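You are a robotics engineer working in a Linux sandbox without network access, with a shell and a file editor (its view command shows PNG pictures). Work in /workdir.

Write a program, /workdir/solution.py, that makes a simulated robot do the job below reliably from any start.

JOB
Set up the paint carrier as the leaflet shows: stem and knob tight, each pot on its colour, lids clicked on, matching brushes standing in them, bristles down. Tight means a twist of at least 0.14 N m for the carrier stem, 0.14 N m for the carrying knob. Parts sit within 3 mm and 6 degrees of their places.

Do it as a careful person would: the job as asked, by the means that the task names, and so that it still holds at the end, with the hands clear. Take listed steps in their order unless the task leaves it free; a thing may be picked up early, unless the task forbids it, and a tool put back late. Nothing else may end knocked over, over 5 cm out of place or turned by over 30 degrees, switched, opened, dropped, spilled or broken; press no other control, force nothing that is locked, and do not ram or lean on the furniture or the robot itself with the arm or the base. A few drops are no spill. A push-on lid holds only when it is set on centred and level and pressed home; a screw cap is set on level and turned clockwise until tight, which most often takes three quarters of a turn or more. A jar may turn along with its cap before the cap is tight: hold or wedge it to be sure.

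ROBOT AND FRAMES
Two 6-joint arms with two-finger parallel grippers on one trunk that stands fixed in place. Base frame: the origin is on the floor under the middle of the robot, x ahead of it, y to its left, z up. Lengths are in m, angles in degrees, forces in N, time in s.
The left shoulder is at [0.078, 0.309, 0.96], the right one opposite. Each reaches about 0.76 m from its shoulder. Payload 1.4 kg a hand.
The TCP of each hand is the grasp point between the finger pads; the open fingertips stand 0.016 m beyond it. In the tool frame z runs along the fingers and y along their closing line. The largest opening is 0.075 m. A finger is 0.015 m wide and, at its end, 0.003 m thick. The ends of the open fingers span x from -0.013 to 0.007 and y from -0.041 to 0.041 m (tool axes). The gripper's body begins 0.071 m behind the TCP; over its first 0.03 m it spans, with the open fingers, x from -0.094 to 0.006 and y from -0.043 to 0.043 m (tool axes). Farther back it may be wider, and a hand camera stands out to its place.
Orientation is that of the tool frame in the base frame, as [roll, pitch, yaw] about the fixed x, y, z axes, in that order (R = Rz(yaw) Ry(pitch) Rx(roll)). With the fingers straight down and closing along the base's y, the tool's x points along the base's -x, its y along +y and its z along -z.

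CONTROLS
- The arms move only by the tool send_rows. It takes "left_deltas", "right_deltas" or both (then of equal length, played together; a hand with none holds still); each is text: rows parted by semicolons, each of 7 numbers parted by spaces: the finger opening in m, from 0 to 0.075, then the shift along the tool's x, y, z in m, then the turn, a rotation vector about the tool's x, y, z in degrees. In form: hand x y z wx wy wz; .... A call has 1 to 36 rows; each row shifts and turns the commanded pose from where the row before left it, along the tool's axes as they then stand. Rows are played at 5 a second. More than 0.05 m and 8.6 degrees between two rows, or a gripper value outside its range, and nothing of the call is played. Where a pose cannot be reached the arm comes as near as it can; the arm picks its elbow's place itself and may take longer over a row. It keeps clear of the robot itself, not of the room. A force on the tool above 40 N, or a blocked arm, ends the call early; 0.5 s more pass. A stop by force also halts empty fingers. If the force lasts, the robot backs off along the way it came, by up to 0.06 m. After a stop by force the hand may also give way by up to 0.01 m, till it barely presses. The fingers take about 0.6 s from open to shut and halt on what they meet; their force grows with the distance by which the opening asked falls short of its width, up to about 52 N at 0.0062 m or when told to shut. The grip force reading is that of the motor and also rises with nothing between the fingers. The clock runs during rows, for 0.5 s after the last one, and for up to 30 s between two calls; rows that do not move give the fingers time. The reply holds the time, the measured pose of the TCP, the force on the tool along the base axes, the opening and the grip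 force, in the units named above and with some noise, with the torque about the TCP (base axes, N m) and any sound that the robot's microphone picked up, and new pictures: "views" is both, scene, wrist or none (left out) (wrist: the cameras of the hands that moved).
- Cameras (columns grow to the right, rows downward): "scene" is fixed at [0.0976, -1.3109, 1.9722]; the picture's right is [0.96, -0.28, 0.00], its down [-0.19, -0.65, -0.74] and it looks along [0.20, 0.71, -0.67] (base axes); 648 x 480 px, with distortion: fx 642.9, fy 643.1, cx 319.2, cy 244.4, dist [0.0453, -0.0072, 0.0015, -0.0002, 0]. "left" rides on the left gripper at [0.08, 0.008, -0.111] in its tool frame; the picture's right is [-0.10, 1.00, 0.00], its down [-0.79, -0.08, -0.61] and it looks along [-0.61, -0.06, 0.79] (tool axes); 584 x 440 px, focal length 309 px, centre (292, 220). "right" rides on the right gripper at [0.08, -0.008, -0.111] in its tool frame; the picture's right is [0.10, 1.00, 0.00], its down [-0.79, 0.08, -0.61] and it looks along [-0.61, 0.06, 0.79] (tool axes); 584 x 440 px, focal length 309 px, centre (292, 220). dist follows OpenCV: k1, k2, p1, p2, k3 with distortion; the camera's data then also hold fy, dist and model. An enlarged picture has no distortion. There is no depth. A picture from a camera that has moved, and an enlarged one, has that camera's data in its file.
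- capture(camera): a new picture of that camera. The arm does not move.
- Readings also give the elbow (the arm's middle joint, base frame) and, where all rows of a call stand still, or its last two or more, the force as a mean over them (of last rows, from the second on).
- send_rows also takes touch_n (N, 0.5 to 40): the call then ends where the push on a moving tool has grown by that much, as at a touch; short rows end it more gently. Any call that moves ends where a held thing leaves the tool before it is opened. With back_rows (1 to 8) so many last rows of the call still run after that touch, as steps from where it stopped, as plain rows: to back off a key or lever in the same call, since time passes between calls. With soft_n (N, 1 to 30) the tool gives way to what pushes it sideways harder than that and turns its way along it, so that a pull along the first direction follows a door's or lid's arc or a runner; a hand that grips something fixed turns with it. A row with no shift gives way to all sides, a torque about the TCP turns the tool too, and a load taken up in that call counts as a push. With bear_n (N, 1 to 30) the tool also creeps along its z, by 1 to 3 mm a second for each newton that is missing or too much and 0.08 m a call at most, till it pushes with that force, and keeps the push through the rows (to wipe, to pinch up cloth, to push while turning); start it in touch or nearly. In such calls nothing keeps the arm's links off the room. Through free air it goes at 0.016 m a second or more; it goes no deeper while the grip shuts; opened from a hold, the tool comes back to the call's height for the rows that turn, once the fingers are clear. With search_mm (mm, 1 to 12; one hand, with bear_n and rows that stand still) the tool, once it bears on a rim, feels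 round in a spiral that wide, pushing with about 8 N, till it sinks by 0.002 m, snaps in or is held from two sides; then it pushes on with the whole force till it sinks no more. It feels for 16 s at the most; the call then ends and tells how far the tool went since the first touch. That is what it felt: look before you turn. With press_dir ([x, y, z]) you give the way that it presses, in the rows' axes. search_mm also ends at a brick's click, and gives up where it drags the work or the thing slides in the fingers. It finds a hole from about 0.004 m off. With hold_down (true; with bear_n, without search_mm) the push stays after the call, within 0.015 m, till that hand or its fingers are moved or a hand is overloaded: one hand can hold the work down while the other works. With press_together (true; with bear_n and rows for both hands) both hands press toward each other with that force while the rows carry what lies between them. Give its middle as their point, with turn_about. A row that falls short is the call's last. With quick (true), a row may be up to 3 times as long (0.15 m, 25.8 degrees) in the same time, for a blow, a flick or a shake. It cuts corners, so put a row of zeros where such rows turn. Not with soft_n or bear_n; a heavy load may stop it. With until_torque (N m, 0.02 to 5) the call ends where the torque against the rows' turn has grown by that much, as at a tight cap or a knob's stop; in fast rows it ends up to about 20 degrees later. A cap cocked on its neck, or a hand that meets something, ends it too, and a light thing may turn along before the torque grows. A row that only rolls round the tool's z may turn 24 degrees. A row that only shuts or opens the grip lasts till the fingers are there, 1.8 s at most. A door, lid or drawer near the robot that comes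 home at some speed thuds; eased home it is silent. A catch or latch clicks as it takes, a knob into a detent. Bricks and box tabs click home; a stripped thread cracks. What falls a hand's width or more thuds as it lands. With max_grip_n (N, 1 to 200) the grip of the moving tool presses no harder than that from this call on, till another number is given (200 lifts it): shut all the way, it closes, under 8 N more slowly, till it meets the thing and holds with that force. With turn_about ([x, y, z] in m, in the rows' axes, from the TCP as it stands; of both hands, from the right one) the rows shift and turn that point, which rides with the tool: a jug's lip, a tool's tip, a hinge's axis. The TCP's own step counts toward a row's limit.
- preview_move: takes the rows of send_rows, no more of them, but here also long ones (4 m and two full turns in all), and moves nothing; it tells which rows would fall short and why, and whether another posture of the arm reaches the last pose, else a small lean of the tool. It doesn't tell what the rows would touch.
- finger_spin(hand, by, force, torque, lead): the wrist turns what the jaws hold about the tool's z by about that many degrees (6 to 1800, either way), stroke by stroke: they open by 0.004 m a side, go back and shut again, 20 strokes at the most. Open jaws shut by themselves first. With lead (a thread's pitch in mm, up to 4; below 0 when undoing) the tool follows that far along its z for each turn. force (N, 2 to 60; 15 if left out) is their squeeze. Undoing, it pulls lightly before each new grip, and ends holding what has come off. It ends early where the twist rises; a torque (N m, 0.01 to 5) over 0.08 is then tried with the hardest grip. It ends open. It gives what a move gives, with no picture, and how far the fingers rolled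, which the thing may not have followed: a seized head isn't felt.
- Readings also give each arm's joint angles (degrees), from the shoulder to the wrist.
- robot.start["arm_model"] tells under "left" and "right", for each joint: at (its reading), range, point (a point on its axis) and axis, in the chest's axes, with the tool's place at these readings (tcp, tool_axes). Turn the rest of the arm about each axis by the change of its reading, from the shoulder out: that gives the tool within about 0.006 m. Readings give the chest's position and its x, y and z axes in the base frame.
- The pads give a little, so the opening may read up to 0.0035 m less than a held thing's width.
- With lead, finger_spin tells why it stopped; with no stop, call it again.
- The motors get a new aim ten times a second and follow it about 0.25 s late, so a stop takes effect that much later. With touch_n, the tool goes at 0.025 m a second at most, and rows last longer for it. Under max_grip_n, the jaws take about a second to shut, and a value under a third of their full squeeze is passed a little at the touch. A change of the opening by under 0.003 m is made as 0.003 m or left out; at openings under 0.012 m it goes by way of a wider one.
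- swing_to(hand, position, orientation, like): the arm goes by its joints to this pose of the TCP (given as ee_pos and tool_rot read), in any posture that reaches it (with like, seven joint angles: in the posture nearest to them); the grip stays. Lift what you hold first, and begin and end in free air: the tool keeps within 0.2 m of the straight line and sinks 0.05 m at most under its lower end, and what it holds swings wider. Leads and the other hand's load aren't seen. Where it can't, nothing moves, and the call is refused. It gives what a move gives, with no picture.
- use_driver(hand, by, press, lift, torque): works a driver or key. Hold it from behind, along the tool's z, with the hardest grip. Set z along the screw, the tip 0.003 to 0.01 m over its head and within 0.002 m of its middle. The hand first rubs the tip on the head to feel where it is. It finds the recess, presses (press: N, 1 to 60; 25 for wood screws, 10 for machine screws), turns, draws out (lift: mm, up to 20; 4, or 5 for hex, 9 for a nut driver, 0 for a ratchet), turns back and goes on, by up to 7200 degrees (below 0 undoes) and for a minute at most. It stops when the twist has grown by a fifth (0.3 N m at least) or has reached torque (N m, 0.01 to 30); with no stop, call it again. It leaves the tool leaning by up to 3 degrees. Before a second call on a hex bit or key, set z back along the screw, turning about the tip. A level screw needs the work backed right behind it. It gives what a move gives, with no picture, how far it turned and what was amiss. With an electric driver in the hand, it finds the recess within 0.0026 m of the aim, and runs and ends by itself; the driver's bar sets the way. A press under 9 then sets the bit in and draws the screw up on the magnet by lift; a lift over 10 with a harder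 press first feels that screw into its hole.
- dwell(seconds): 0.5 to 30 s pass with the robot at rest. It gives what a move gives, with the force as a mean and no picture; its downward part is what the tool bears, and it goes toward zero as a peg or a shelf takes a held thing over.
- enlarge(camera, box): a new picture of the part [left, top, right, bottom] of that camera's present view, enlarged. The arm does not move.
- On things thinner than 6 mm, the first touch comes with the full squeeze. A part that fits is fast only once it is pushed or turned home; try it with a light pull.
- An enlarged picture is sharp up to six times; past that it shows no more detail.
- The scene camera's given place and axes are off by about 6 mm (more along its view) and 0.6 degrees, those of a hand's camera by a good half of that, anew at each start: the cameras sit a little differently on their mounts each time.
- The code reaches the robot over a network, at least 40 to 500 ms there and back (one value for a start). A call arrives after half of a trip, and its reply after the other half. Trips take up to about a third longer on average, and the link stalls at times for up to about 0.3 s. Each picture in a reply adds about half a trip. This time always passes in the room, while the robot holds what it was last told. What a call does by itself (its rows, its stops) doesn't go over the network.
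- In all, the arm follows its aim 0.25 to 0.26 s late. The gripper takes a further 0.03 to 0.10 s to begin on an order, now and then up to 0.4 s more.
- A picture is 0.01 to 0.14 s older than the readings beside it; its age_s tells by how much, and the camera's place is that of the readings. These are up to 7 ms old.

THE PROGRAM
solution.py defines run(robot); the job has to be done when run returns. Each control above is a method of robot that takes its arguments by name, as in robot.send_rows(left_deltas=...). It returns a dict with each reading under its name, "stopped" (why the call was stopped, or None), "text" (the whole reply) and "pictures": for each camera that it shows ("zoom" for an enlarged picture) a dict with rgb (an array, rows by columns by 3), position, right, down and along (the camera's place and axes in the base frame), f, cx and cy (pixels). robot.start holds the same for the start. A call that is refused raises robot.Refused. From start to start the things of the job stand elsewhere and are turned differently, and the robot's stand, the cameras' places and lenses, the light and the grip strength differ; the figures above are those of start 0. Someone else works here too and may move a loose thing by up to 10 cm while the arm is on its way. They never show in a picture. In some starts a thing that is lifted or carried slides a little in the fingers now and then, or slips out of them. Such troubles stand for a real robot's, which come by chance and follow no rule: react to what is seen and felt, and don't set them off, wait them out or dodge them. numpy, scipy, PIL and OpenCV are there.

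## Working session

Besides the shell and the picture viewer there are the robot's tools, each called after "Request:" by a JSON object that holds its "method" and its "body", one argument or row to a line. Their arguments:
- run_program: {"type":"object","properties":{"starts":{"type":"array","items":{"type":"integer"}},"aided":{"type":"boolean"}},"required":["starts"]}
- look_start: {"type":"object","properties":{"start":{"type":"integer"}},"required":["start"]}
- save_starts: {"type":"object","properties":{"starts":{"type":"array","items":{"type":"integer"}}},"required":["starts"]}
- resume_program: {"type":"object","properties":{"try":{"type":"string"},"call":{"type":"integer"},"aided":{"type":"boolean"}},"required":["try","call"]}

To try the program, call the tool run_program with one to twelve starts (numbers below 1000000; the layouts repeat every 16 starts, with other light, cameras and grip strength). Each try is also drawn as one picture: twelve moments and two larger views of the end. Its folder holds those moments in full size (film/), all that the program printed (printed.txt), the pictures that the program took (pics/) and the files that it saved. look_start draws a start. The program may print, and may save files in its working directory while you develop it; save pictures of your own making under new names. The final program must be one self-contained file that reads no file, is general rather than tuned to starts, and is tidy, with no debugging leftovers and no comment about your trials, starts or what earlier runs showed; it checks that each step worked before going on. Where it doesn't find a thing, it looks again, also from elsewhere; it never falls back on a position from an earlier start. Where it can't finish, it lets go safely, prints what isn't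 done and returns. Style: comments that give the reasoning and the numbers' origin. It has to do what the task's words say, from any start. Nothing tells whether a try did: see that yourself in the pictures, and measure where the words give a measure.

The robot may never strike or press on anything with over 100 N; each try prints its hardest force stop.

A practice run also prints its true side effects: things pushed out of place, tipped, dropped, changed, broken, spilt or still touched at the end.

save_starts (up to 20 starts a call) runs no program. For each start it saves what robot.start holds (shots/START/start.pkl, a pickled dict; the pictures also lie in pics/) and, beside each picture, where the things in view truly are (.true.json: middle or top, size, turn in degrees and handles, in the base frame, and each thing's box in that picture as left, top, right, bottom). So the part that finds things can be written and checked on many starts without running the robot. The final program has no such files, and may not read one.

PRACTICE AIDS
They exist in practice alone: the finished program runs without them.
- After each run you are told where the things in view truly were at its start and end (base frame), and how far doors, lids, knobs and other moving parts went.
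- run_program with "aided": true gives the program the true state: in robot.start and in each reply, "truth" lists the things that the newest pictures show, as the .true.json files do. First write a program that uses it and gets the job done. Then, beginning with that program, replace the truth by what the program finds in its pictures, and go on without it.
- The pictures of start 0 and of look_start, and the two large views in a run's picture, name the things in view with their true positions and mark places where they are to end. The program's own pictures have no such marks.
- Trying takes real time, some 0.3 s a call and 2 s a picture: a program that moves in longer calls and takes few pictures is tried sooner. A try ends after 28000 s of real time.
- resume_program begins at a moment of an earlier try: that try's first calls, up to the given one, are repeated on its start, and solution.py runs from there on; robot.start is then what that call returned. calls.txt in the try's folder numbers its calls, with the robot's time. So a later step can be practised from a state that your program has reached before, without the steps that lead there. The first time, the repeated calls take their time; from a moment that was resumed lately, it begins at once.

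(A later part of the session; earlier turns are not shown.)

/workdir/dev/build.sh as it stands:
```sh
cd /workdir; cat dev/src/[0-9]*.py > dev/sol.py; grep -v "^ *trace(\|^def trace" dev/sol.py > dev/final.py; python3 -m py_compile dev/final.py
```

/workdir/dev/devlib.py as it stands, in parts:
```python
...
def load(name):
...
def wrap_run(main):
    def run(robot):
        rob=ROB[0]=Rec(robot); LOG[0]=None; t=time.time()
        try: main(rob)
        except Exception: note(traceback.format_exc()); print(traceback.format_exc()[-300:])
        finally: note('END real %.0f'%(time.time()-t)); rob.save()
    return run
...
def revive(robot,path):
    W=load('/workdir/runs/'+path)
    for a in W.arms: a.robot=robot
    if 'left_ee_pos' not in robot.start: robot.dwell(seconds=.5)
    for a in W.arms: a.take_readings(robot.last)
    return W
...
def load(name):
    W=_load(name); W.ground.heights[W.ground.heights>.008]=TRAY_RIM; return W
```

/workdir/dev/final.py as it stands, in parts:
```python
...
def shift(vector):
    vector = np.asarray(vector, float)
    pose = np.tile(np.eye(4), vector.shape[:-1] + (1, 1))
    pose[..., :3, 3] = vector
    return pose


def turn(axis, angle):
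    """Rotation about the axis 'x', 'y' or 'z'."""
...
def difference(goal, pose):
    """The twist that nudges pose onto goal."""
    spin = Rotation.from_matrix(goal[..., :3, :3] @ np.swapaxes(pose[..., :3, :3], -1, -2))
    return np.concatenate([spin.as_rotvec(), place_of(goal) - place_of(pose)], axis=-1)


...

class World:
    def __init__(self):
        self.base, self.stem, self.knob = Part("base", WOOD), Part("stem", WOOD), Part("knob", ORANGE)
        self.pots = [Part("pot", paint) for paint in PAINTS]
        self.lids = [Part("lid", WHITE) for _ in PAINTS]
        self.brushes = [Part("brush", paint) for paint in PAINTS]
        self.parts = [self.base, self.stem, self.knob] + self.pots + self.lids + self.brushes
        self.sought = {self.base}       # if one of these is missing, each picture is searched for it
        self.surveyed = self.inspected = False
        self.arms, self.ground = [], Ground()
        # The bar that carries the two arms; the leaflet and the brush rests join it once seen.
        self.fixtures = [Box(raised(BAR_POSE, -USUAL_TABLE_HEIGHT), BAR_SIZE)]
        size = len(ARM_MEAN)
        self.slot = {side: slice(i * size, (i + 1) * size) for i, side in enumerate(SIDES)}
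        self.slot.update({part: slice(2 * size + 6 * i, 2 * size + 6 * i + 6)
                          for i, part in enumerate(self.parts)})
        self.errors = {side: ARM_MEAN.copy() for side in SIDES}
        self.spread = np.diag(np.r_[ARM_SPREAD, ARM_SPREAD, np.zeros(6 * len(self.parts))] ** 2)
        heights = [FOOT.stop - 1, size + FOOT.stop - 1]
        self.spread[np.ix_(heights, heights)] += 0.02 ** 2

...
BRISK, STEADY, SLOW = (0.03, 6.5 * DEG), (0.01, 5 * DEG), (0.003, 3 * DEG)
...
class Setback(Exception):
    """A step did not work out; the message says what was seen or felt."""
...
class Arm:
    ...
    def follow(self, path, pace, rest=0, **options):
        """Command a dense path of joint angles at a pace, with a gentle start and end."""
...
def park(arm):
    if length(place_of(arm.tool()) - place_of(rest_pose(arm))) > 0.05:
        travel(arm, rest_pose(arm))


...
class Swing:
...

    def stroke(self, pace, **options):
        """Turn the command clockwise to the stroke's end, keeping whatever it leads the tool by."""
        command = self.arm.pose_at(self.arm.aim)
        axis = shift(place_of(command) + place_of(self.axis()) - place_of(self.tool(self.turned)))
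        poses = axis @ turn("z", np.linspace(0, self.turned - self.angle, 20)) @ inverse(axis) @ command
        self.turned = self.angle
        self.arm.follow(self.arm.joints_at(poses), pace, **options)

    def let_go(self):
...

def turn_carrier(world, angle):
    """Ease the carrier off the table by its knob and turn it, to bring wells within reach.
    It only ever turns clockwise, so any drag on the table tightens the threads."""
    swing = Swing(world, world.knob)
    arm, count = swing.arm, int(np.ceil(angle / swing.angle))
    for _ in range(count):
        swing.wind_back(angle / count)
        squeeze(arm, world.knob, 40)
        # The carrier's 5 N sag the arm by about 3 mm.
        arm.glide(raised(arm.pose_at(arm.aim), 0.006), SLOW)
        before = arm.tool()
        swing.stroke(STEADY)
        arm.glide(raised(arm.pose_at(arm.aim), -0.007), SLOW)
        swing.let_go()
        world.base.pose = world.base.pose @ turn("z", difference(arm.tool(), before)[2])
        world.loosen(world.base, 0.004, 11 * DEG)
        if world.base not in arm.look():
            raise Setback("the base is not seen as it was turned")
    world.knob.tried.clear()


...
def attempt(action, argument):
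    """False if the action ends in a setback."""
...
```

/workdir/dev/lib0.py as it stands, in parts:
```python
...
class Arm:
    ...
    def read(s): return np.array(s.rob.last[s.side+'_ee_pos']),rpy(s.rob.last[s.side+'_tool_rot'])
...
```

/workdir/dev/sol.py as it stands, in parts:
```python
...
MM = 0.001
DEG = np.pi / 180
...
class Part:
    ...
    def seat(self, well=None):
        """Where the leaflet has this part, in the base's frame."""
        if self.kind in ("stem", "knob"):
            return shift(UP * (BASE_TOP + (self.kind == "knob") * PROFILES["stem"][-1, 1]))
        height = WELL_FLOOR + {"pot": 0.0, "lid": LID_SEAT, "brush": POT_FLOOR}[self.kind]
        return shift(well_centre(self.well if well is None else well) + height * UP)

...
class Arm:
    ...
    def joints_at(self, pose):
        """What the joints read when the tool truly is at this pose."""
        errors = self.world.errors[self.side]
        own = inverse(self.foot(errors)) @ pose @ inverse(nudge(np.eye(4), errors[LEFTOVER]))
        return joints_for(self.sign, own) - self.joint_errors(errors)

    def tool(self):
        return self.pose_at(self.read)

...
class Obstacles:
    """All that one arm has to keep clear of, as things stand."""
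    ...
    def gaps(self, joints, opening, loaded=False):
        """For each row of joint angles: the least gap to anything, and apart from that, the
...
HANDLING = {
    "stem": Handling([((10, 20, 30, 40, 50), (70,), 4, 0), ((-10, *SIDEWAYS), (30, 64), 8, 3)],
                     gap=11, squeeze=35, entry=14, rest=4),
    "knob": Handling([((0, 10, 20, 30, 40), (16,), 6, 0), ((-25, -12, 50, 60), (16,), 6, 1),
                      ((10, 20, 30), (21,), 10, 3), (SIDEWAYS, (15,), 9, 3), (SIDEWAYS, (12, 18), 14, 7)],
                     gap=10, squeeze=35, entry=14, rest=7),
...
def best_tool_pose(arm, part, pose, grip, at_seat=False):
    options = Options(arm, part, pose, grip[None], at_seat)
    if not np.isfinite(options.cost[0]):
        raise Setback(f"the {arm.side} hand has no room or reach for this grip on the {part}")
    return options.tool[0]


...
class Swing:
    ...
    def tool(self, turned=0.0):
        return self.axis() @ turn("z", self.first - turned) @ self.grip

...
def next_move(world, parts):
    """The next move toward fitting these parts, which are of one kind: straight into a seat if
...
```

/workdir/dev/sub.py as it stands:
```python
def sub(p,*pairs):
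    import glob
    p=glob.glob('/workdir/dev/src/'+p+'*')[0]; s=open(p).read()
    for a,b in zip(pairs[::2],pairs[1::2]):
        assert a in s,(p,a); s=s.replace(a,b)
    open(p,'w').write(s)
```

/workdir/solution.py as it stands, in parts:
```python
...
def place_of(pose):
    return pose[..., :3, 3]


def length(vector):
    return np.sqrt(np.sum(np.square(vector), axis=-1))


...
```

```bash
cd /workdir; cat > dev/rimcheck5.py <<'E'
import sys, glob; sys.path.insert(0,'/workdir/dev')
from devlib import *
for d in sys.argv[1:]:
    for f in sorted(glob.glob(d+'/s/*.pkl'))+sorted(glob.glob(d+'/w/*.pkl')):
        W=load(f)
        if W.surveyed: break
    W.stem.state='fitted'; W.stem.pose=W.stem.seat(); W.stem.fast=True
    m=next_move(W,[W.knob]); H=HANDLING['knob']; tool=best_tool_pose(m.arm,W.knob,W.knob.pose,H.grips[m.grip])
    ob=Obstacles(m.arm,[W.knob]+W.arms)
    print(d[5:],'lean',round(H.leans[m.grip]/DEG),H.costs[m.grip],Rotation.from_matrix(tool[:3,:3]).as_euler('xyz',degrees=True).round(0),'gap over full rim %.1f'%(ob.gaps(m.arm.joints_at(tool[None]),.06)[1][0]/MM))
E
R="runs/050_start251 runs/045_start219 runs/043_start203 runs/050_start249 runs/045_start217"
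cp dev/good_047.py dev/sol.py; echo "-- 047 source"; python dev/rimcheck5.py $R; sh dev/build.sh; echo "-- new";  python dev/rimcheck5.py $R; cp dev/final.py solution.py; diff dev/good_047.py solution.py
```

```text
-- 047 source
050_start251 lean 20 0.0 [-180.   20.  114.] gap over full rim -0.7
045_start219 lean 30 0.0 [180.  30. 115.] gap over full rim 0.7
043_start203 lean 30 0.0 [180.  30. 107.] gap over full rim 0.8
050_start249 lean 20 0.0 [180.  20. 130.] gap over full rim -0.7
045_start217 lean 20 0.0 [180.  20. 135.] gap over full rim -0.7
-- new
050_start251 lean 20 0.0 [-180.   20.   94.] gap over full rim 4.4
045_start219 lean 30 0.0 [180.  30. 105.] gap over full rim 4.1
043_start203 lean 30 0.0 [-180.   30.   97.] gap over full rim 4.1
050_start249 lean 20 0.0 [180.  20. 120.] gap over full rim 4.4
045_start217 lean 20 0.0 [180.  20. 125.] gap over full rim 4.4
1120a1121
> TOUCH = 5.0                             # N upward; in free air the joints' friction feigns up to 3
1275c1276,1277
<         that in height.  The soft joints overshoot a small step, so each is 0.6 of what is lacking."""
---
>         that in height, or till it comes down on something.  The soft joints overshoot a small step,
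>         so each is 0.6 of what is lacking."""
1280a1283,1284
>             if self.force[2] > 2 * TOUCH and lack[5] < 0:
>                 break
1847c1851
<                       ((10, 20, 30), (19,), 10, 3), (SIDEWAYS, (15,), 9, 3), (SIDEWAYS, (12, 18), 14, 7)],
---
>                       ((10, 20, 30), (21,), 10, 3), (SIDEWAYS, (15,), 9, 3), (SIDEWAYS, (12, 18), 14, 7)],
1870,1871c1874,1875
<     """How much of a rim counts for the fingers.  Parts are laid out clear of its crest."""
<     if part in world.sought:
---
>     """How much of a rim counts for the fingers.  Parts that do not roll are laid out clear of its crest."""
>     if part in world.sought and part is not world.knob:
1998a2003,2011
> def ease_off(arm):
>     """Lift a finger that has come down on a tray's rim, since it would drag the tray along as it shuts."""
>     for _ in range(6):
>         if arm.force[2] < TOUCH:
>             return
>         arm.glide(raised(arm.pose_at(arm.aim), 0.003), SLOW, rest=2)
>     raise Setback(f"the {arm.side} hand bears on something")
> 
> 
2018a2032,2034
>     # A lying stem or brush is so low that the fingertips have to go right down to the ground.
>     if part.kind not in ("stem", "brush"):
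>         ease_off(arm)
```

```bash
cd /workdir; cmp solution.py dev/final.py && echo "final in place"; grep -c "trace\|devlib" solution.py
```

```text
final in place
0
```

Request:
{"method": "run_program", "body": {
  "starts": [255,256,257,258,259,260,261,262,263,264,265,267]
}}

```text
start 255: the program ran to its end; ended at 1572 s after 905 calls; force stops 0; side effects: none; picture: runs/051_start255/film.png
truly, at the start (base frame, m): carrier base middle [0.426, -0.151, 0.761], turned -88.0 degrees; red pot middle [0.545, 0.226, 0.771], turned -90.0 degrees; red stubby brush middle [0.518, -0.411, 0.756], turned -95.0 degrees; yellow pot middle [0.44, 0.054, 0.771], turned -90.0 degrees; yellow stubby brush middle [0.51, -0.507, 0.756], turned -95.0 degrees; green pot middle [0.712, 0.177, 0.767], turned 43.0 degrees; green stubby brush middle [0.522, -0.363, 0.756], turned -95.0 degrees; blue pot middle [0.44, 0.226, 0.771], turned -90.0 degrees; blue stubby brush middle [0.514, -0.459, 0.756], turned -95.0 degrees; purple pot middle [0.55, 0.102, 0.771], turned 67.0 degrees; purple stubby brush middle [0.506, -0.555, 0.756], turned -95.0 degrees; funnel lid middle [0.335, 0.226, 0.752], turned 90.0 degrees; funnel lid middle [0.335, 0.14, 0.752], turned 90.0 degrees; funnel lid middle [0.335, 0.054, 0.752], turned 90.0 degrees; funnel lid middle [0.361, -0.36, 0.752], turned 85.0 degrees; funnel lid middle [0.354, -0.446, 0.752], turned 85.0 degrees
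truly, at the end (base frame, m): carrier base middle [0.421, -0.151, 0.761], turned -146.0 degrees; red pot middle [0.383, -0.094, 0.779], turned -149.0 degrees; red stubby brush middle [0.383, -0.094, 0.824], turned -16.0 degrees; yellow pot middle [0.356, -0.169, 0.779], turned 90.0 degrees; yellow stubby brush middle [0.356, -0.17, 0.824], turned 124.0 degrees; green pot middle [0.419, -0.219, 0.779], turned -88.0 degrees; green stubby brush middle [0.419, -0.218, 0.824], turned 124.0 degrees; blue pot middle [0.485, -0.174, 0.779], turned 104.0 degrees; blue stubby brush middle [0.485, -0.174, 0.824], turned -175.0 degrees; purple pot middle [0.463, -0.097, 0.779], turned -46.0 degrees; purple stubby brush middle [0.464, -0.097, 0.824], turned -16.0 degrees; funnel lid middle [0.463, -0.097, 0.801], turned -18.0 degrees; funnel lid middle [0.383, -0.094, 0.801], turned -17.0 degrees; funnel lid middle [0.419, -0.219, 0.801], turned -23.0 degrees; funnel lid middle [0.356, -0.169, 0.801], turned 114.0 degrees; funnel lid middle [0.485, -0.174, 0.801], turned 85.0 degrees
The carrier is set up.

start 256: the program ran to its end; ended at 1444 s after 870 calls; force stops 0; side effects: none; picture: runs/051_start256/film.png
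truly, at the start (base frame, m): carrier base middle [0.454, -0.054, 0.761], turned -156.0 degrees; red pot middle [0.629, 0.321, 0.771], turned 7.0 degrees; red stubby brush middle [0.546, -0.308, 0.756], turned -91.0 degrees; yellow pot middle [0.494, 0.157, 0.771], turned -90.0 degrees; yellow stubby brush middle [0.545, -0.404, 0.756], turned -91.0 degrees; green pot middle [0.599, 0.243, 0.771], turned -90.0 degrees; green stubby brush middle [0.547, -0.26, 0.756], turned -91.0 degrees; blue pot middle [0.494, 0.329, 0.771], turned -90.0 degrees; blue stubby brush middle [0.546, -0.356, 0.756], turned -91.0 degrees; purple pot middle [0.599, 0.157, 0.771], turned -90.0 degrees; purple stubby brush middle [0.544, -0.452, 0.756], turned -91.0 degrees; funnel lid middle [0.389, 0.329, 0.752], turned 90.0 degrees; funnel lid middle [0.389, 0.243, 0.752], turned 90.0 degrees; funnel lid middle [0.389, 0.157, 0.752], turned 90.0 degrees; funnel lid middle [0.386, -0.267, 0.752], turned 89.0 degrees; funnel lid middle [0.425, -0.367, 0.752], turned -161.0 degrees
truly, at the end (base frame, m): carrier base middle [0.448, -0.053, 0.761], turned -135.0 degrees; red pot middle [0.4, -0.005, 0.779], turned -44.0 degrees; red stubby brush middle [0.4, -0.004, 0.824], turned 95.0 degrees; yellow pot middle [0.387, -0.083, 0.779], turned -175.0 degrees; yellow stubby brush middle [0.387, -0.083, 0.824], turned 96.0 degrees; green pot middle [0.458, -0.12, 0.779], turned 12.0 degrees; green stubby brush middle [0.458, -0.12, 0.824], turned -164.0 degrees; blue pot middle [0.515, -0.063, 0.779], turned -141.0 degrees; blue stubby brush middle [0.516, -0.064, 0.824], turned -45.0 degrees; purple pot middle [0.479, 0.008, 0.779], turned -146.0 degrees; purple stubby brush middle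 [0.479, 0.007, 0.824], turned -44.0 degrees; funnel lid middle [0.387, -0.083, 0.801], turned 107.0 degrees; funnel lid middle [0.458, -0.12, 0.801], turned -167.0 degrees; funnel lid middle [0.4, -0.005, 0.801], turned -20.0 degrees; funnel lid middle [0.515, -0.063, 0.801], turned -104.0 degrees; funnel lid middle [0.479, 0.008, 0.801], turned -42.0 degrees
The carrier is set up.

start 257: the program ran to its end; ended at 1554 s after 926 calls; force stops 0; side effects: none; picture: runs/051_start257/film.png
truly, at the start (base frame, m): carrier base middle [0.414, -0.109, 0.761], turned 129.0 degrees; red pot middle [0.56, 0.34, 0.771], turned 179.0 degrees; red stubby brush middle [0.501, -0.362, 0.756], turned -90.0 degrees; yellow pot middle [0.433, 0.142, 0.771], turned -88.0 degrees; yellow stubby brush middle [0.501, -0.458, 0.756], turned -90.0 degrees; green pot middle [0.497, 0.234, 0.771], turned 29.0 degrees; green stubby brush middle [0.501, -0.314, 0.756], turned -90.0 degrees; blue pot middle [0.427, 0.314, 0.771], turned -88.0 degrees; blue stubby brush middle [0.501, -0.41, 0.756], turned -90.0 degrees; purple pot middle [0.513, 0.125, 0.771], turned -12.0 degrees; purple stubby brush middle [0.501, -0.506, 0.756], turned -90.0 degrees; funnel lid middle [0.322, 0.31, 0.752], turned 92.0 degrees; funnel lid middle [0.325, 0.224, 0.752], turned 92.0 degrees; funnel lid middle [0.328, 0.138, 0.752], turned 92.0 degrees; funnel lid middle [0.34, -0.324, 0.752], turned 90.0 degrees; funnel lid middle [0.34, -0.41, 0.752], turned 90.0 degrees
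truly, at the end (base frame, m): carrier base middle [0.41, -0.109, 0.761], turned 9.0 degrees; red pot middle [0.422, -0.176, 0.779], turned -29.0 degrees; red stubby brush middle [0.422, -0.175, 0.824], turned 140.0 degrees; yellow pot middle [0.477, -0.119, 0.779], turned 109.0 degrees; yellow stubby brush middle [0.477, -0.12, 0.824], turned -170.0 degrees; green pot middle [0.441, -0.048, 0.779], turned 123.0 degrees; green stubby brush middle [0.441, -0.049, 0.824], turned 10.0 degrees; blue pot middle [0.362, -0.061, 0.779], turned 102.0 degrees; blue stubby brush middle [0.363, -0.061, 0.824], turned 9.0 degrees; purple pot middle [0.35, -0.14, 0.779], turned -67.0 degrees; purple stubby brush middle [0.35, -0.14, 0.824], turned 151.0 degrees; funnel lid middle [0.362, -0.061, 0.801], turned 47.0 degrees; funnel lid middle [0.441, -0.048, 0.801], turned -13.0 degrees; funnel lid middle [0.35, -0.14, 0.801], turned 55.0 degrees; funnel lid middle [0.422, -0.176, 0.801], turned 61.0 degrees; funnel lid middle [0.477, -0.119, 0.801], turned 134.0 degrees
The carrier is set up.

start 258: the program ran to its end; ended at 1792 s after 911 calls; force stops 0; side effects: none; picture: runs/051_start258/film.png
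truly, at the start (base frame, m): carrier base middle [0.471, -0.07, 0.761], turned -83.0 degrees; red pot middle [0.545, 0.326, 0.771], turned -90.0 degrees; red stubby brush middle [0.509, -0.311, 0.756], turned -87.0 degrees; yellow pot middle [0.44, 0.154, 0.771], turned -90.0 degrees; yellow stubby brush middle [0.515, -0.407, 0.756], turned -87.0 degrees; green pot middle [0.645, 0.169, 0.767], turned -123.0 degrees; green stubby brush middle [0.506, -0.263, 0.756], turned -87.0 degrees; blue pot middle [0.44, 0.326, 0.771], turned -90.0 degrees; blue stubby brush middle [0.512, -0.359, 0.756], turned -87.0 degrees; purple pot middle [0.661, 0.259, 0.767], turned 161.0 degrees; purple stubby brush middle [0.518, -0.455, 0.756], turned -87.0 degrees; funnel lid middle [0.335, 0.326, 0.752], turned 90.0 degrees; funnel lid middle [0.335, 0.24, 0.752], turned 90.0 degrees; funnel lid middle [0.335, 0.154, 0.752], turned 90.0 degrees; funnel lid middle [0.346, -0.282, 0.752], turned 93.0 degrees; funnel lid middle [0.351, -0.368, 0.752], turned 93.0 degrees
truly, at the end (base frame, m): carrier base middle [0.467, -0.068, 0.761], turned 76.0 degrees; red pot middle [0.533, -0.085, 0.779], turned 68.0 degrees; red stubby brush middle [0.533, -0.084, 0.824], turned -174.0 degrees; yellow pot middle [0.503, -0.011, 0.779], turned 100.0 degrees; yellow stubby brush middle [0.503, -0.011, 0.824], turned 16.0 degrees; green pot middle [0.423, -0.016, 0.779], turned -50.0 degrees; green stubby brush middle [0.424, -0.016, 0.824], turned 10.0 degrees; blue pot middle [0.404, -0.094, 0.779], turned -29.0 degrees; blue stubby brush middle [0.404, -0.094, 0.824], turned 156.0 degrees; purple pot middle [0.472, -0.136, 0.779], turned -90.0 degrees; purple stubby brush middle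 [0.472, -0.136, 0.824], turned 148.0 degrees; funnel lid middle [0.472, -0.136, 0.801], turned 172.0 degrees; funnel lid middle [0.533, -0.085, 0.801], turned -108.0 degrees; funnel lid middle [0.404, -0.094, 0.801], turned 42.0 degrees; funnel lid middle [0.423, -0.016, 0.801], turned -103.0 degrees; funnel lid middle [0.503, -0.011, 0.801], turned -21.0 degrees
The carrier is set up.

start 259: the program ran to its end; ended at 1599 s after 931 calls; force stops 0; side effects: none; picture: runs/051_start259/film.png
truly, at the start (base frame, m): carrier base middle [0.483, -0.004, 0.761], turned -98.0 degrees; red pot middle [0.599, 0.399, 0.771], turned -124.0 degrees; red stubby brush middle [0.565, -0.281, 0.756], turned -97.0 degrees; yellow pot middle [0.478, 0.213, 0.771], turned -87.0 degrees; yellow stubby brush middle [0.553, -0.376, 0.756], turned -97.0 degrees; green pot middle [0.705, 0.302, 0.767], turned 53.0 degrees; green stubby brush middle [0.571, -0.233, 0.756], turned -97.0 degrees; blue pot middle [0.469, 0.385, 0.771], turned -87.0 degrees; blue stubby brush middle [0.559, -0.329, 0.756], turned -97.0 degrees; purple pot middle [0.593, 0.195, 0.771], turned 79.0 degrees; purple stubby brush middle [0.547, -0.424, 0.756], turned -97.0 degrees; funnel lid middle [0.364, 0.379, 0.752], turned 93.0 degrees; funnel lid middle [0.369, 0.293, 0.752], turned 93.0 degrees; funnel lid middle [0.373, 0.207, 0.752], turned 93.0 degrees; funnel lid middle [0.41, -0.223, 0.752], turned 83.0 degrees; funnel lid middle [0.411, -0.304, 0.752], turned 65.0 degrees
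truly, at the end (base frame, m): carrier base middle [0.497, 0.026, 0.761], turned -136.0 degrees; red pot middle [0.449, 0.075, 0.779], turned -178.0 degrees; red stubby brush middle [0.45, 0.075, 0.824], turned -27.0 degrees; yellow pot middle [0.436, -0.004, 0.779], turned 99.0 degrees; yellow stubby brush middle [0.437, -0.004, 0.824], turned 113.0 degrees; green pot middle [0.506, -0.042, 0.779], turned 151.0 degrees; green stubby brush middle [0.506, -0.042, 0.824], turned -166.0 degrees; blue pot middle [0.564, 0.013, 0.779], turned -58.0 degrees; blue stubby brush middle [0.564, 0.012, 0.824], turned -176.0 degrees; purple pot middle [0.529, 0.085, 0.779], turned -23.0 degrees; purple stubby brush middle [0.528, 0.085, 0.824], turned -16.0 degrees; funnel lid middle [0.449, 0.075, 0.801], turned -105.0 degrees; funnel lid middle [0.506, -0.042, 0.801], turned -171.0 degrees; funnel lid middle [0.436, -0.004, 0.801], turned 147.0 degrees; funnel lid middle [0.564, 0.013, 0.801], turned -113.0 degrees; funnel lid middle [0.529, 0.085, 0.801], turned -62.0 degrees
The carrier is set up.

start 260: the program ran to its end; ended at 1860 s after 924 calls; force stops 0; side effects: none; picture: runs/051_start260/film.png
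truly, at the start (base frame, m): carrier base middle [0.375, -0.043, 0.761], turned -179.0 degrees; red pot middle [0.448, 0.359, 0.771], turned -89.0 degrees; red stubby brush middle [0.421, -0.309, 0.756], turned -97.0 degrees; yellow pot middle [0.347, 0.185, 0.771], turned -89.0 degrees; yellow stubby brush middle [0.409, -0.404, 0.756], turned -97.0 degrees; green pot middle [0.413, 0.274, 0.771], turned 118.0 degrees; green stubby brush middle [0.426, -0.261, 0.756], turned -97.0 degrees; blue pot middle [0.343, 0.357, 0.771], turned -89.0 degrees; blue stubby brush middle [0.415, -0.356, 0.756], turned -97.0 degrees; purple pot middle [0.421, 0.19, 0.771], turned 161.0 degrees; purple stubby brush middle [0.403, -0.452, 0.756], turned -97.0 degrees; funnel lid middle [0.238, 0.354, 0.752], turned 91.0 degrees; funnel lid middle [0.24, 0.268, 0.752], turned 91.0 degrees; funnel lid middle [0.242, 0.182, 0.752], turned 91.0 degrees; funnel lid middle [0.265, -0.251, 0.752], turned 83.0 degrees; funnel lid middle [0.255, -0.337, 0.752], turned 83.0 degrees
truly, at the end (base frame, m): carrier base middle [0.368, -0.047, 0.761], turned -77.0 degrees; red pot middle [0.302, -0.062, 0.779], turned 47.0 degrees; red stubby brush middle [0.301, -0.062, 0.824], turned 33.0 degrees; yellow pot middle [0.362, -0.114, 0.779], turned -118.0 degrees; yellow stubby brush middle [0.363, -0.114, 0.824], turned -108.0 degrees; green pot middle [0.431, -0.072, 0.779], turned 69.0 degrees; green stubby brush middle [0.431, -0.072, 0.824], turned -167.0 degrees; blue pot middle [0.412, 0.005, 0.779], turned -82.0 degrees; blue stubby brush middle [0.412, 0.005, 0.824], turned -16.0 degrees; purple pot middle [0.333, 0.012, 0.779], turned -88.0 degrees; purple stubby brush middle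 [0.333, 0.012, 0.824], turned -26.0 degrees; funnel lid middle [0.431, -0.072, 0.801], turned -174.0 degrees; funnel lid middle [0.302, -0.062, 0.801], turned -40.0 degrees; funnel lid middle [0.362, -0.114, 0.801], turned -124.0 degrees; funnel lid middle [0.333, 0.012, 0.801], turned 178.0 degrees; funnel lid middle [0.412, 0.005, 0.801], turned 32.0 degrees
The carrier is set up.

start 261: the program ran to its end; ended at 1538 s after 896 calls; force stops 0; side effects: none; picture: runs/051_start261/film.png
truly, at the start (base frame, m): carrier base middle [0.467, 0.005, 0.761], turned -73.0 degrees; red pot middle [0.68, 0.429, 0.767], turned 14.0 degrees; red stubby brush middle [0.519, -0.282, 0.756], turned -96.0 degrees; yellow pot middle [0.44, 0.204, 0.771], turned -90.0 degrees; yellow stubby brush middle [0.509, -0.378, 0.756], turned -96.0 degrees; green pot middle [0.528, 0.305, 0.771], turned -178.0 degrees; green stubby brush middle [0.524, -0.234, 0.756], turned -96.0 degrees; blue pot middle [0.44, 0.376, 0.771], turned -90.0 degrees; blue stubby brush middle [0.514, -0.33, 0.756], turned -96.0 degrees; purple pot middle [0.725, 0.256, 0.767], turned -80.0 degrees; purple stubby brush middle [0.504, -0.425, 0.756], turned -96.0 degrees; funnel lid middle [0.335, 0.376, 0.752], turned 90.0 degrees; funnel lid middle [0.335, 0.29, 0.752], turned 90.0 degrees; funnel lid middle [0.335, 0.204, 0.752], turned 90.0 degrees; funnel lid middle [0.363, -0.228, 0.752], turned 84.0 degrees; funnel lid middle [0.34, -0.332, 0.752], turned -2.0 degrees
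truly, at the end (base frame, m): carrier base middle [0.462, 0.02, 0.761], turned -173.0 degrees; red pot middle [0.454, 0.087, 0.779], turned -111.0 degrees; red stubby brush middle [0.454, 0.087, 0.824], turned 7.0 degrees; yellow pot middle [0.395, 0.033, 0.779], turned 158.0 degrees; yellow stubby brush middle [0.395, 0.033, 0.824], turned 147.0 degrees; green pot middle [0.429, -0.039, 0.779], turned 94.0 degrees; green stubby brush middle [0.428, -0.039, 0.824], turned 137.0 degrees; blue pot middle [0.508, -0.03, 0.779], turned 176.0 degrees; blue stubby brush middle [0.507, -0.03, 0.824], turned -162.0 degrees; purple pot middle [0.524, 0.049, 0.779], turned 101.0 degrees; purple stubby brush middle [0.524, 0.049, 0.824], turned 7.0 degrees; funnel lid middle [0.429, -0.039, 0.801], turned -84.0 degrees; funnel lid middle [0.395, 0.033, 0.801], turned -62.0 degrees; funnel lid middle [0.508, -0.03, 0.801], turned -115.0 degrees; funnel lid middle [0.454, 0.087, 0.801], turned -16.0 degrees; funnel lid middle [0.524, 0.049, 0.801], turned -153.0 degrees
The carrier is set up.

start 262: the program ran to its end; ended at 1667 s after 897 calls; force stops 0; side effects: none; picture: runs/051_start262/film.png
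truly, at the start (base frame, m): carrier base middle [0.387, -0.114, 0.761], turned -161.0 degrees; red pot middle [0.545, 0.276, 0.771], turned -90.0 degrees; red stubby brush middle [0.502, -0.361, 0.756], turned -86.0 degrees; yellow pot middle [0.44, 0.104, 0.771], turned -90.0 degrees; yellow stubby brush middle [0.508, -0.457, 0.756], turned -86.0 degrees; green pot middle [0.56, 0.093, 0.771], turned -61.0 degrees; green stubby brush middle [0.498, -0.313, 0.756], turned -86.0 degrees; blue pot middle [0.44, 0.276, 0.771], turned -90.0 degrees; blue stubby brush middle [0.505, -0.409, 0.756], turned -86.0 degrees; purple pot middle [0.729, 0.158, 0.767], turned 137.0 degrees; purple stubby brush middle [0.511, -0.505, 0.756], turned -86.0 degrees; funnel lid middle [0.335, 0.276, 0.752], turned 90.0 degrees; funnel lid middle [0.335, 0.19, 0.752], turned 90.0 degrees; funnel lid middle [0.335, 0.104, 0.752], turned 90.0 degrees; funnel lid middle [0.338, -0.334, 0.752], turned 94.0 degrees; funnel lid middle [0.325, -0.443, 0.752], turned -10.0 degrees
truly, at the end (base frame, m): carrier base middle [0.383, -0.12, 0.761], turned 0.0 degrees; red pot middle [0.384, -0.188, 0.779], turned 2.0 degrees; red stubby brush middle [0.385, -0.188, 0.824], turned 130.0 degrees; yellow pot middle [0.449, -0.141, 0.779], turned -37.0 degrees; yellow stubby brush middle [0.449, -0.14, 0.824], turned -169.0 degrees; green pot middle [0.423, -0.066, 0.779], turned 91.0 degrees; green stubby brush middle [0.423, -0.066, 0.824], turned -10.0 degrees; blue pot middle [0.343, -0.065, 0.779], turned 79.0 degrees; blue stubby brush middle [0.344, -0.066, 0.824], turned -29.0 degrees; purple pot middle [0.319, -0.141, 0.779], turned -49.0 degrees; purple stubby brush middle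 [0.32, -0.141, 0.824], turned 131.0 degrees; funnel lid middle [0.423, -0.066, 0.801], turned -33.0 degrees; funnel lid middle [0.319, -0.141, 0.801], turned 35.0 degrees; funnel lid middle [0.384, -0.188, 0.801], turned -16.0 degrees; funnel lid middle [0.449, -0.141, 0.801], turned 109.0 degrees; funnel lid middle [0.343, -0.065, 0.801], turned -32.0 degrees
The carrier is set up.

start 263: the program ran to its end; ended at 1889 s after 977 calls; force stops 0; side effects: none; picture: runs/051_start263/film.png
truly, at the start (base frame, m): carrier base middle [0.516, -0.099, 0.761], turned 21.0 degrees; red pot middle [0.587, 0.318, 0.771], turned 61.0 degrees; red stubby brush middle [0.577, -0.362, 0.756], turned -94.0 degrees; yellow pot middle [0.487, 0.124, 0.771], turned -90.0 degrees; yellow stubby brush middle [0.571, -0.457, 0.756], turned -94.0 degrees; green pot middle [0.544, 0.213, 0.771], turned 104.0 degrees; green stubby brush middle [0.581, -0.314, 0.756], turned -94.0 degrees; blue pot middle [0.488, 0.296, 0.771], turned -90.0 degrees; blue stubby brush middle [0.574, -0.409, 0.756], turned -94.0 degrees; purple pot middle [0.703, 0.178, 0.767], turned 111.0 degrees; purple stubby brush middle [0.567, -0.505, 0.756], turned -94.0 degrees; funnel lid middle [0.383, 0.296, 0.752], turned 90.0 degrees; funnel lid middle [0.382, 0.21, 0.752], turned 90.0 degrees; funnel lid middle [0.382, 0.124, 0.752], turned 90.0 degrees; funnel lid middle [0.419, -0.312, 0.752], turned 86.0 degrees; funnel lid middle [0.463, -0.419, 0.752], turned 87.0 degrees
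truly, at the end (base frame, m): carrier base middle [0.504, -0.095, 0.761], turned 63.0 degrees; red pot middle [0.565, -0.126, 0.779], turned -151.0 degrees; red stubby brush middle [0.564, -0.126, 0.824], turned -176.0 degrees; yellow pot middle [0.552, -0.047, 0.779], turned 77.0 degrees; yellow stubby brush middle [0.553, -0.047, 0.824], turned 14.0 degrees; green pot middle [0.473, -0.035, 0.779], turned 62.0 degrees; green stubby brush middle [0.474, -0.035, 0.824], turned 4.0 degrees; blue pot middle [0.437, -0.106, 0.779], turned -86.0 degrees; blue stubby brush middle [0.437, -0.107, 0.824], turned 144.0 degrees; purple pot middle [0.493, -0.162, 0.779], turned 162.0 degrees; purple stubby brush middle [0.493, -0.162, 0.824], turned 134.0 degrees; funnel lid middle [0.565, -0.126, 0.801], turned -128.0 degrees; funnel lid middle [0.493, -0.162, 0.801], turned -130.0 degrees; funnel lid middle [0.437, -0.106, 0.801], turned 40.0 degrees; funnel lid middle [0.473, -0.035, 0.801], turned -126.0 degrees; funnel lid middle [0.552, -0.047, 0.801], turned -29.0 degrees
The carrier is set up.

start 264: the program ran to its end; ended at 1730 s after 891 calls; force stops 0; side effects: none; picture: runs/051_start264/film.png
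truly, at the start (base frame, m): carrier base middle [0.271, -0.015, 0.761], turned 16.0 degrees; red pot middle [0.422, 0.41, 0.771], turned -86.0 degrees; red stubby brush middle [0.401, -0.262, 0.756], turned -90.0 degrees; yellow pot middle [0.329, 0.232, 0.771], turned -86.0 degrees; yellow stubby brush middle [0.401, -0.358, 0.756], turned -90.0 degrees; green pot middle [0.571, 0.265, 0.767], turned -136.0 degrees; green stubby brush middle [0.401, -0.214, 0.756], turned -90.0 degrees; blue pot middle [0.317, 0.403, 0.771], turned -86.0 degrees; blue stubby brush middle [0.401, -0.31, 0.756], turned -90.0 degrees; purple pot middle [0.553, 0.359, 0.767], turned 120.0 degrees; purple stubby brush middle [0.401, -0.406, 0.756], turned -90.0 degrees; funnel lid middle [0.213, 0.397, 0.752], turned 94.0 degrees; funnel lid middle [0.218, 0.311, 0.752], turned 94.0 degrees; funnel lid middle [0.224, 0.225, 0.752], turned 94.0 degrees; funnel lid middle [0.24, -0.224, 0.752], turned 90.0 degrees; funnel lid middle [0.23, -0.305, 0.752], turned 167.0 degrees
truly, at the end (base frame, m): carrier base middle [0.263, -0.026, 0.761], turned -121.0 degrees; red pot middle [0.204, 0.009, 0.779], turned 80.0 degrees; red stubby brush middle [0.204, 0.009, 0.824], turned 10.0 degrees; yellow pot middle [0.212, -0.07, 0.779], turned 107.0 degrees; yellow stubby brush middle [0.211, -0.072, 0.824], turned 63.0 degrees; green pot middle [0.289, -0.088, 0.779], turned 140.0 degrees; green stubby brush middle [0.288, -0.088, 0.824], turned -151.0 degrees; blue pot middle [0.33, -0.02, 0.779], turned -149.0 degrees; blue stubby brush middle [0.33, -0.02, 0.824], turned -150.0 degrees; purple pot middle [0.278, 0.04, 0.779], turned 165.0 degrees; purple stubby brush middle [0.278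, 0.04, 0.824], turned 10.0 degrees; funnel lid middle [0.212, -0.07, 0.801], turned -84.0 degrees; funnel lid middle [0.204, 0.009, 0.801], turned -171.0 degrees; funnel lid middle [0.278, 0.04, 0.801], turned 149.0 degrees; funnel lid middle [0.33, -0.02, 0.801], turned 81.0 degrees; funnel lid middle [0.289, -0.088, 0.801], turned 113.0 degrees
Setback: the lid is not seen where it was
The carrier is set up.

start 265: the program ran to its end; ended at 1909 s after 1056 calls; force stops 0; side effects: none; picture: runs/051_start265/film.png
truly, at the start (base frame, m): carrier base middle [0.472, 0.01, 0.761], turned -79.0 degrees; red pot middle [0.561, 0.381, 0.771], turned 160.0 degrees; red stubby brush middle [0.545, -0.255, 0.756], turned -86.0 degrees; yellow pot middle [0.478, 0.221, 0.771], turned -92.0 degrees; yellow stubby brush middle [0.552, -0.351, 0.756], turned -86.0 degrees; green pot middle [0.7, 0.312, 0.767], turned 50.0 degrees; green stubby brush middle [0.542, -0.208, 0.756], turned -86.0 degrees; blue pot middle [0.484, 0.393, 0.771], turned -92.0 degrees; blue stubby brush middle [0.549, -0.303, 0.756], turned -86.0 degrees; purple pot middle [0.56, 0.207, 0.771], turned -7.0 degrees; purple stubby brush middle [0.556, -0.399, 0.756], turned -86.0 degrees; funnel lid middle [0.379, 0.397, 0.752], turned 88.0 degrees; funnel lid middle [0.376, 0.311, 0.752], turned 88.0 degrees; funnel lid middle [0.373, 0.225, 0.752], turned 88.0 degrees; funnel lid middle [0.382, -0.229, 0.752], turned 94.0 degrees; funnel lid middle [0.364, -0.32, 0.752], turned -53.0 degrees
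truly, at the end (base frame, m): carrier base middle [0.482, 0.027, 0.761], turned -103.0 degrees; red pot middle [0.416, 0.042, 0.779], turned 97.0 degrees; red stubby brush middle [0.416, 0.042, 0.824], turned 47.0 degrees; yellow pot middle [0.447, -0.031, 0.779], turned -167.0 degrees; yellow stubby brush middle [0.448, -0.031, 0.824], turned 107.0 degrees; green pot middle [0.526, -0.024, 0.779], turned 132.0 degrees; green stubby brush middle [0.526, -0.023, 0.824], turned -178.0 degrees; blue pot middle [0.544, 0.053, 0.779], turned -104.0 degrees; blue stubby brush middle [0.544, 0.053, 0.824], turned -74.0 degrees; purple pot middle [0.476, 0.094, 0.779], turned -57.0 degrees; purple stubby brush middle [0.476, 0.094, 0.824], turned 56.0 degrees; funnel lid middle [0.416, 0.042, 0.801], turned -156.0 degrees; funnel lid middle [0.476, 0.094, 0.801], turned -126.0 degrees; funnel lid middle [0.447, -0.031, 0.801], turned 163.0 degrees; funnel lid middle [0.544, 0.053, 0.801], turned -77.0 degrees; funnel lid middle [0.526, -0.024, 0.801], turned 75.0 degrees
Setback: the right hand has no room or reach for this grip on the green brush
Setback: the right hand has no room or reach for this grip on the green brush
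The carrier is set up.

start 267: the program ran to its end; ended at 1885 s after 980 calls; force stops 0; side effects: none; picture: runs/051_start267/film.png
truly, at the start (base frame, m): carrier base middle [0.498, -0.008, 0.761], turned -105.0 degrees; red pot middle [0.558, 0.402, 0.771], turned 105.0 degrees; red stubby brush middle [0.554, -0.254, 0.756], turned -88.0 degrees; yellow pot middle [0.493, 0.231, 0.771], turned -89.0 degrees; yellow stubby brush middle [0.557, -0.35, 0.756], turned -88.0 degrees; green pot middle [0.562, 0.286, 0.771], turned -159.0 degrees; green stubby brush middle [0.552, -0.206, 0.756], turned -88.0 degrees; blue pot middle [0.489, 0.403, 0.771], turned -89.0 degrees; blue stubby brush middle [0.555, -0.302, 0.756], turned -88.0 degrees; purple pot middle [0.566, 0.21, 0.771], turned 14.0 degrees; purple stubby brush middle [0.559, -0.398, 0.756], turned -88.0 degrees; funnel lid middle [0.384, 0.4, 0.752], turned 91.0 degrees; funnel lid middle [0.386, 0.314, 0.752], turned 91.0 degrees; funnel lid middle [0.388, 0.229, 0.752], turned 91.0 degrees; funnel lid middle [0.391, -0.222, 0.752], turned 92.0 degrees; funnel lid middle [0.395, -0.308, 0.752], turned 92.0 degrees
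truly, at the end (base frame, m): carrier base middle [0.514, 0.036, 0.761], turned 75.0 degrees; red pot middle [0.58, 0.018, 0.779], turned -93.0 degrees; red stubby brush middle [0.581, 0.018, 0.824], turned -124.0 degrees; yellow pot middle [0.551, 0.093, 0.779], turned -41.0 degrees; yellow stubby brush middle [0.551, 0.093, 0.824], turned 7.0 degrees; green pot middle [0.471, 0.089, 0.779], turned 162.0 degrees; green stubby brush middle [0.471, 0.089, 0.824], turned 1.0 degrees; blue pot middle [0.45, 0.011, 0.779], turned -104.0 degrees; blue stubby brush middle [0.451, 0.011, 0.824], turned 85.0 degrees; purple pot middle [0.518, -0.033, 0.779], turned -66.0 degrees; purple stubby brush middle [0.518, -0.033, 0.824], turned -166.0 degrees; funnel lid middle [0.58, 0.018, 0.801], turned -117.0 degrees; funnel lid middle [0.551, 0.093, 0.801], turned -31.0 degrees; funnel lid middle [0.471, 0.089, 0.801], turned 50.0 degrees; funnel lid middle [0.45, 0.011, 0.801], turned 110.0 degrees; funnel lid middle [0.518, -0.033, 0.801], turned 138.0 degrees
The carrier is set up.
```

```bash
cd /workdir; cp solution.py dev/good_051.py; sed -n 70,120p dev/devlib.py; ls dev/*.py | tr '\n' ' '; cat > dev/drift.py <<'E'
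import sys, glob, re; sys.path.insert(0,'/workdir/dev')
from devlib import *
for d in sys.argv[1:]:
    last=None; out=[]
    moves={int(m[1]):m[2] for l in open(d+'/notes.txt') if (m:=re.match(r'\[(\d+) \d+s\] MOVE.*turn (\S+)',l))}
    for f in sorted(glob.glob(d+'/s/*.pkl')):
        W=load(f); n=int(f[-8:-4])
        if not W.surveyed: continue
        p=place_of(W.base.pose)[:2]
        if last is not None and length(p-last[1])>0.004: out.append('%d turn=%s done=%d %s'%(last[0],moves.get(last[0]),last[2],((p-last[1])/MM).round(0)))
        last=(n,p,sum(q.fast for q in W.parts))
    print(d[5:],*out,sep=' | ')
E
python dev/drift.py runs/045_start219 runs/043_start203 runs/045_start227 runs/045_start217 runs/045_start229
```

```text
        except Exception: note(traceback.format_exc()); print(traceback.format_exc()[-300:])
        finally: note('END real %.0f'%(time.time()-t)); rob.save()
    return run
sol.trace=note
def revive(robot,path):
    W=load('/workdir/runs/'+path)
    for a in W.arms: a.robot=robot
    if 'left_ee_pos' not in robot.start: robot.dwell(seconds=.5)
    for a in W.arms: a.take_readings(robot.last)
    return W
def tr(*names):
    for l in ROB[0].log[::-1][:2]:
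        T=[(t['name'][-8:],t['centre'],t['yaw'],t['tilt']) for t in l[2].get('truth',[]) if any(n in t['name'] for n in names) and (t['centre'][2]>.773 or 'base' in t['name'])]
        if T: return T
_adv=sol.advance
def advance(W):
    dump(W,'s/%04d.pkl'%(len(ROB[0].log)-1)); return _adv(W)
sol.advance=advance
# ---- emulated slip-outs: the fingers open for a moment in the middle of a carry
DROPS={}
_follow=Arm.follow
def follow(self,path,pace,rest=0,**o):
    p=self.holding
    if p is not None and DROPS.get(p.kind) and (pace is BRISK or DROPS[p.kind][0]=='lift'):
        fr=DROPS[p.kind].pop(0)
        if fr=='lift': fr=1.0
        if fr is not None:
            d=np.r_[0,np.cumsum(length(np.diff(place_of(forward(self.sign,path)),axis=0)))]; k=max(2,np.searchsorted(d,fr*d[-1]))
            _follow(self,path[:k],pace); note('DROP',str(p),place_of(self.load_pose()))
            self.grip=self.opening+0.006; _follow(self,path[k-1:k+2],pace,1); self.set_fingers(0)
            raise Stopped('the held thing left the tool (emulated)')
    return _follow(self,path,pace,rest,**o)
Arm.follow=follow

_attempt=sol.attempt
def attempt(action,argument):
    ok=_attempt(action,argument)
    if not ok and open('notes.txt').read().count('nowhere')>2: raise RuntimeError('dev: three failed searches')
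    return ok
sol.attempt=attempt
def resume(states,gain=1):
    """run() that revives whichever of these states fits the arms' poses, and works till so many more parts are fitted"""
    def main(robot):
        robot.dwell(seconds=.5)
        far=lambda s: sum(length(place_of(forward(a.sign,a.read))-robot.last[a.side+'_ee_pos']) for a in load('/workdir/runs/'+s).arms)
        S=['%s_start%s/s/%04d.pkl'%(a,b,int(c)) for a,b,c in (s.split(':') for s in states.split())]
        W=revive(robot,min(S,key=far)); n=len(W.fitted()); DROPS.clear()
        def adv(W):
            if len(W.fitted())>=n+gain: W.inspected=True
            else: advance(W)
        sol.advance=adv
dev/basefit.py dev/basefit2.py dev/basefit3.py dev/basemoves.py dev/bearing.py dev/body.py dev/bristle.py dev/calib.py dev/calls.py dev/cmp.py dev/col.py dev/devlib.py dev/drift.py dev/drops.py dev/ends.py dev/errfit.py dev/errfit2.py dev/exam.py dev/final.py dev/first.py dev/first2.py dev/fk1.py dev/fric.py dev/full.py dev/good_032.py dev/good_043.py dev/good_046.py dev/good_047.py dev/good_051.py dev/grip.py dev/heldbr.py dev/heldbr2.py dev/hfit.py dev/insp.py dev/jumps.py dev/ld.py dev/leaf.py dev/leans.py dev/lib0.py dev/mont.py dev/offw.py dev/picks.py dev/plat.py dev/prof.py dev/proffit.py dev/proffit2.py dev/redisc.py dev/regress.py dev/relook.py dev/rimcheck.py dev/rimcheck2.py dev/rimcheck3.py dev/rimcheck4.py dev/rimcheck5.py dev/sol.py dev/steps.py dev/stiff.py dev/stray.py dev/sub.py dev/summ.py dev/t_vis.py dev/tru.py dev/turngap.py dev/when.py dev/why.py dev/whyjump.py dev/wview.py dev/yaw0.py 045_start219 | 443 turn=140.0 done=5 [-9.  8.] | 722 turn=220.0 done=11 [ 2. 13.] | 914 turn=119.99999999999999 done=16 [-1.  7.]
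043_start203 | 429 turn=140.0 done=5 [-10.  11.] | 672 turn=220.0 done=11 [-2. 15.] | 865 turn=100.0 done=15 [4. 8.] | 909 turn=80.0 done=16 [1. 7.]
045_start227 | 490 turn=119.99999999999999 done=6 [4. 6.] | 719 turn=180.0 done=11 [8. 9.] | 914 turn=80.0 done=16 [-0.  6.]
045_start217 | 678 turn=180.0 done=11 [-1.  5.]
045_start229 | 448 turn=140.0 done=6 [5. 3.] | 654 turn=100.0 done=11 [5. 1.] | 861 turn=119.99999999999999 done=16 [1. 6.]
```

```bash
cd /workdir; sed -n 706,728p solution.py; python - <<'E'
import sys,glob; sys.path.insert(0,'/workdir/dev')
from sub import sub
def where(t): return [p for p in glob.glob('/workdir/dev/src/*.py') if t in open(p).read()][0].split('/')[-1][:-3]
sub(where('def turn_carrier'),'''    def stroke(self, pace, **options):
        """Turn the command clockwise to the stroke's end, keeping whatever it leads the tool by."""
''','''    def stroke(self, pace, aside=(0.0, 0.0, 0.0), **options):
        """Turn the command clockwise to the stroke's end, keeping whatever it leads the tool by,
        and shift it by aside on the way."""
''','''        self.arm.follow(self.arm.joints_at(poses), pace, **options)
''','''        self.arm.follow(self.arm.joints_at(shift(np.linspace(0, aside, len(poses))) @ poses), pace, **options)
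''','''        before = arm.tool()
        swing.stroke(STEADY)
''','''        before, stood = arm.tool(), world.base.pose
        # The soft arm lets it creep by some millimetres a stroke; steering back keeps that from adding up.
        back = np.clip(-world.creep / 2, -0.01, 0.01)
        swing.stroke(STEADY, back)
''','''        world.base.pose = world.base.pose @ turn("z", difference(arm.tool(), before)[2])
''','''        world.base.pose = shift(back) @ stood @ turn("z", difference(arm.tool(), before)[2])
''','''            raise Setback("the base is not seen as it was turned")
''','''            raise Setback("the base is not seen as it was turned")
        world.creep += place_of(world.base.pose - stood) * [1, 1, 0]
''')
sub(where('class World'),'''each picture is searched for it
''','''each picture is searched for it
        self.creep = np.zeros(3)        # how far the carrier has got from its place by being turned
''')
E
sh dev/build.sh; awk 'length>120' dev/final.py; diff dev/good_051.py dev/final.py | grep -c '^>'; ls runs/045_start219/s | tail -3; ls runs/045_start232/s | tail -2
N=$(ls runs/045_start219/s | tail -1)
cat > solution.py <<E
import sys; sys.path.insert(0,'/workdir/dev')
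from devlib import *
def main(robot):
    W=revive(robot,'045_start219/s/$N')
    for i in range(5):
        turn_carrier(W,220*DEG); print((W.creep/MM).round(0),end=' ')
    attempt(inspect,W); print(W.inspected)
    for a in W.arms: park(a)
run=wrap_run(main)
E
```

```text
class World:
    def __init__(self):
        self.base, self.stem, self.knob = Part("base", WOOD), Part("stem", WOOD), Part("knob", ORANGE)
        self.pots = [Part("pot", paint) for paint in PAINTS]
        self.lids = [Part("lid", WHITE) for _ in PAINTS]
        self.brushes = [Part("brush", paint) for paint in PAINTS]
        self.parts = [self.base, self.stem, self.knob] + self.pots + self.lids + self.brushes
        self.sought = {self.base}       # if one of these is missing, each picture is searched for it
        self.surveyed = self.inspected = False
        self.arms, self.ground = [], Ground()
        # The bar that carries the two arms; the leaflet and the brush rests join it once seen.
        self.fixtures = [Box(raised(BAR_POSE, -USUAL_TABLE_HEIGHT), BAR_SIZE)]
        size = len(ARM_MEAN)
        self.slot = {side: slice(i * size, (i + 1) * size) for i, side in enumerate(SIDES)}
        self.slot.update({part: slice(2 * size + 6 * i, 2 * size + 6 * i + 6)
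                          for i, part in enumerate(self.parts)})
        self.errors = {side: ARM_MEAN.copy() for side in SIDES}
        self.spread = np.diag(np.r_[ARM_SPREAD, ARM_SPREAD, np.zeros(6 * len(self.parts))] ** 2)
        heights = [FOOT.stop - 1, size + FOOT.stop - 1]
        self.spread[np.ix_(heights, heights)] += 0.02 ** 2

11
0914.pkl
0930.pkl
0963.pkl
0836.pkl
0874.pkl
```

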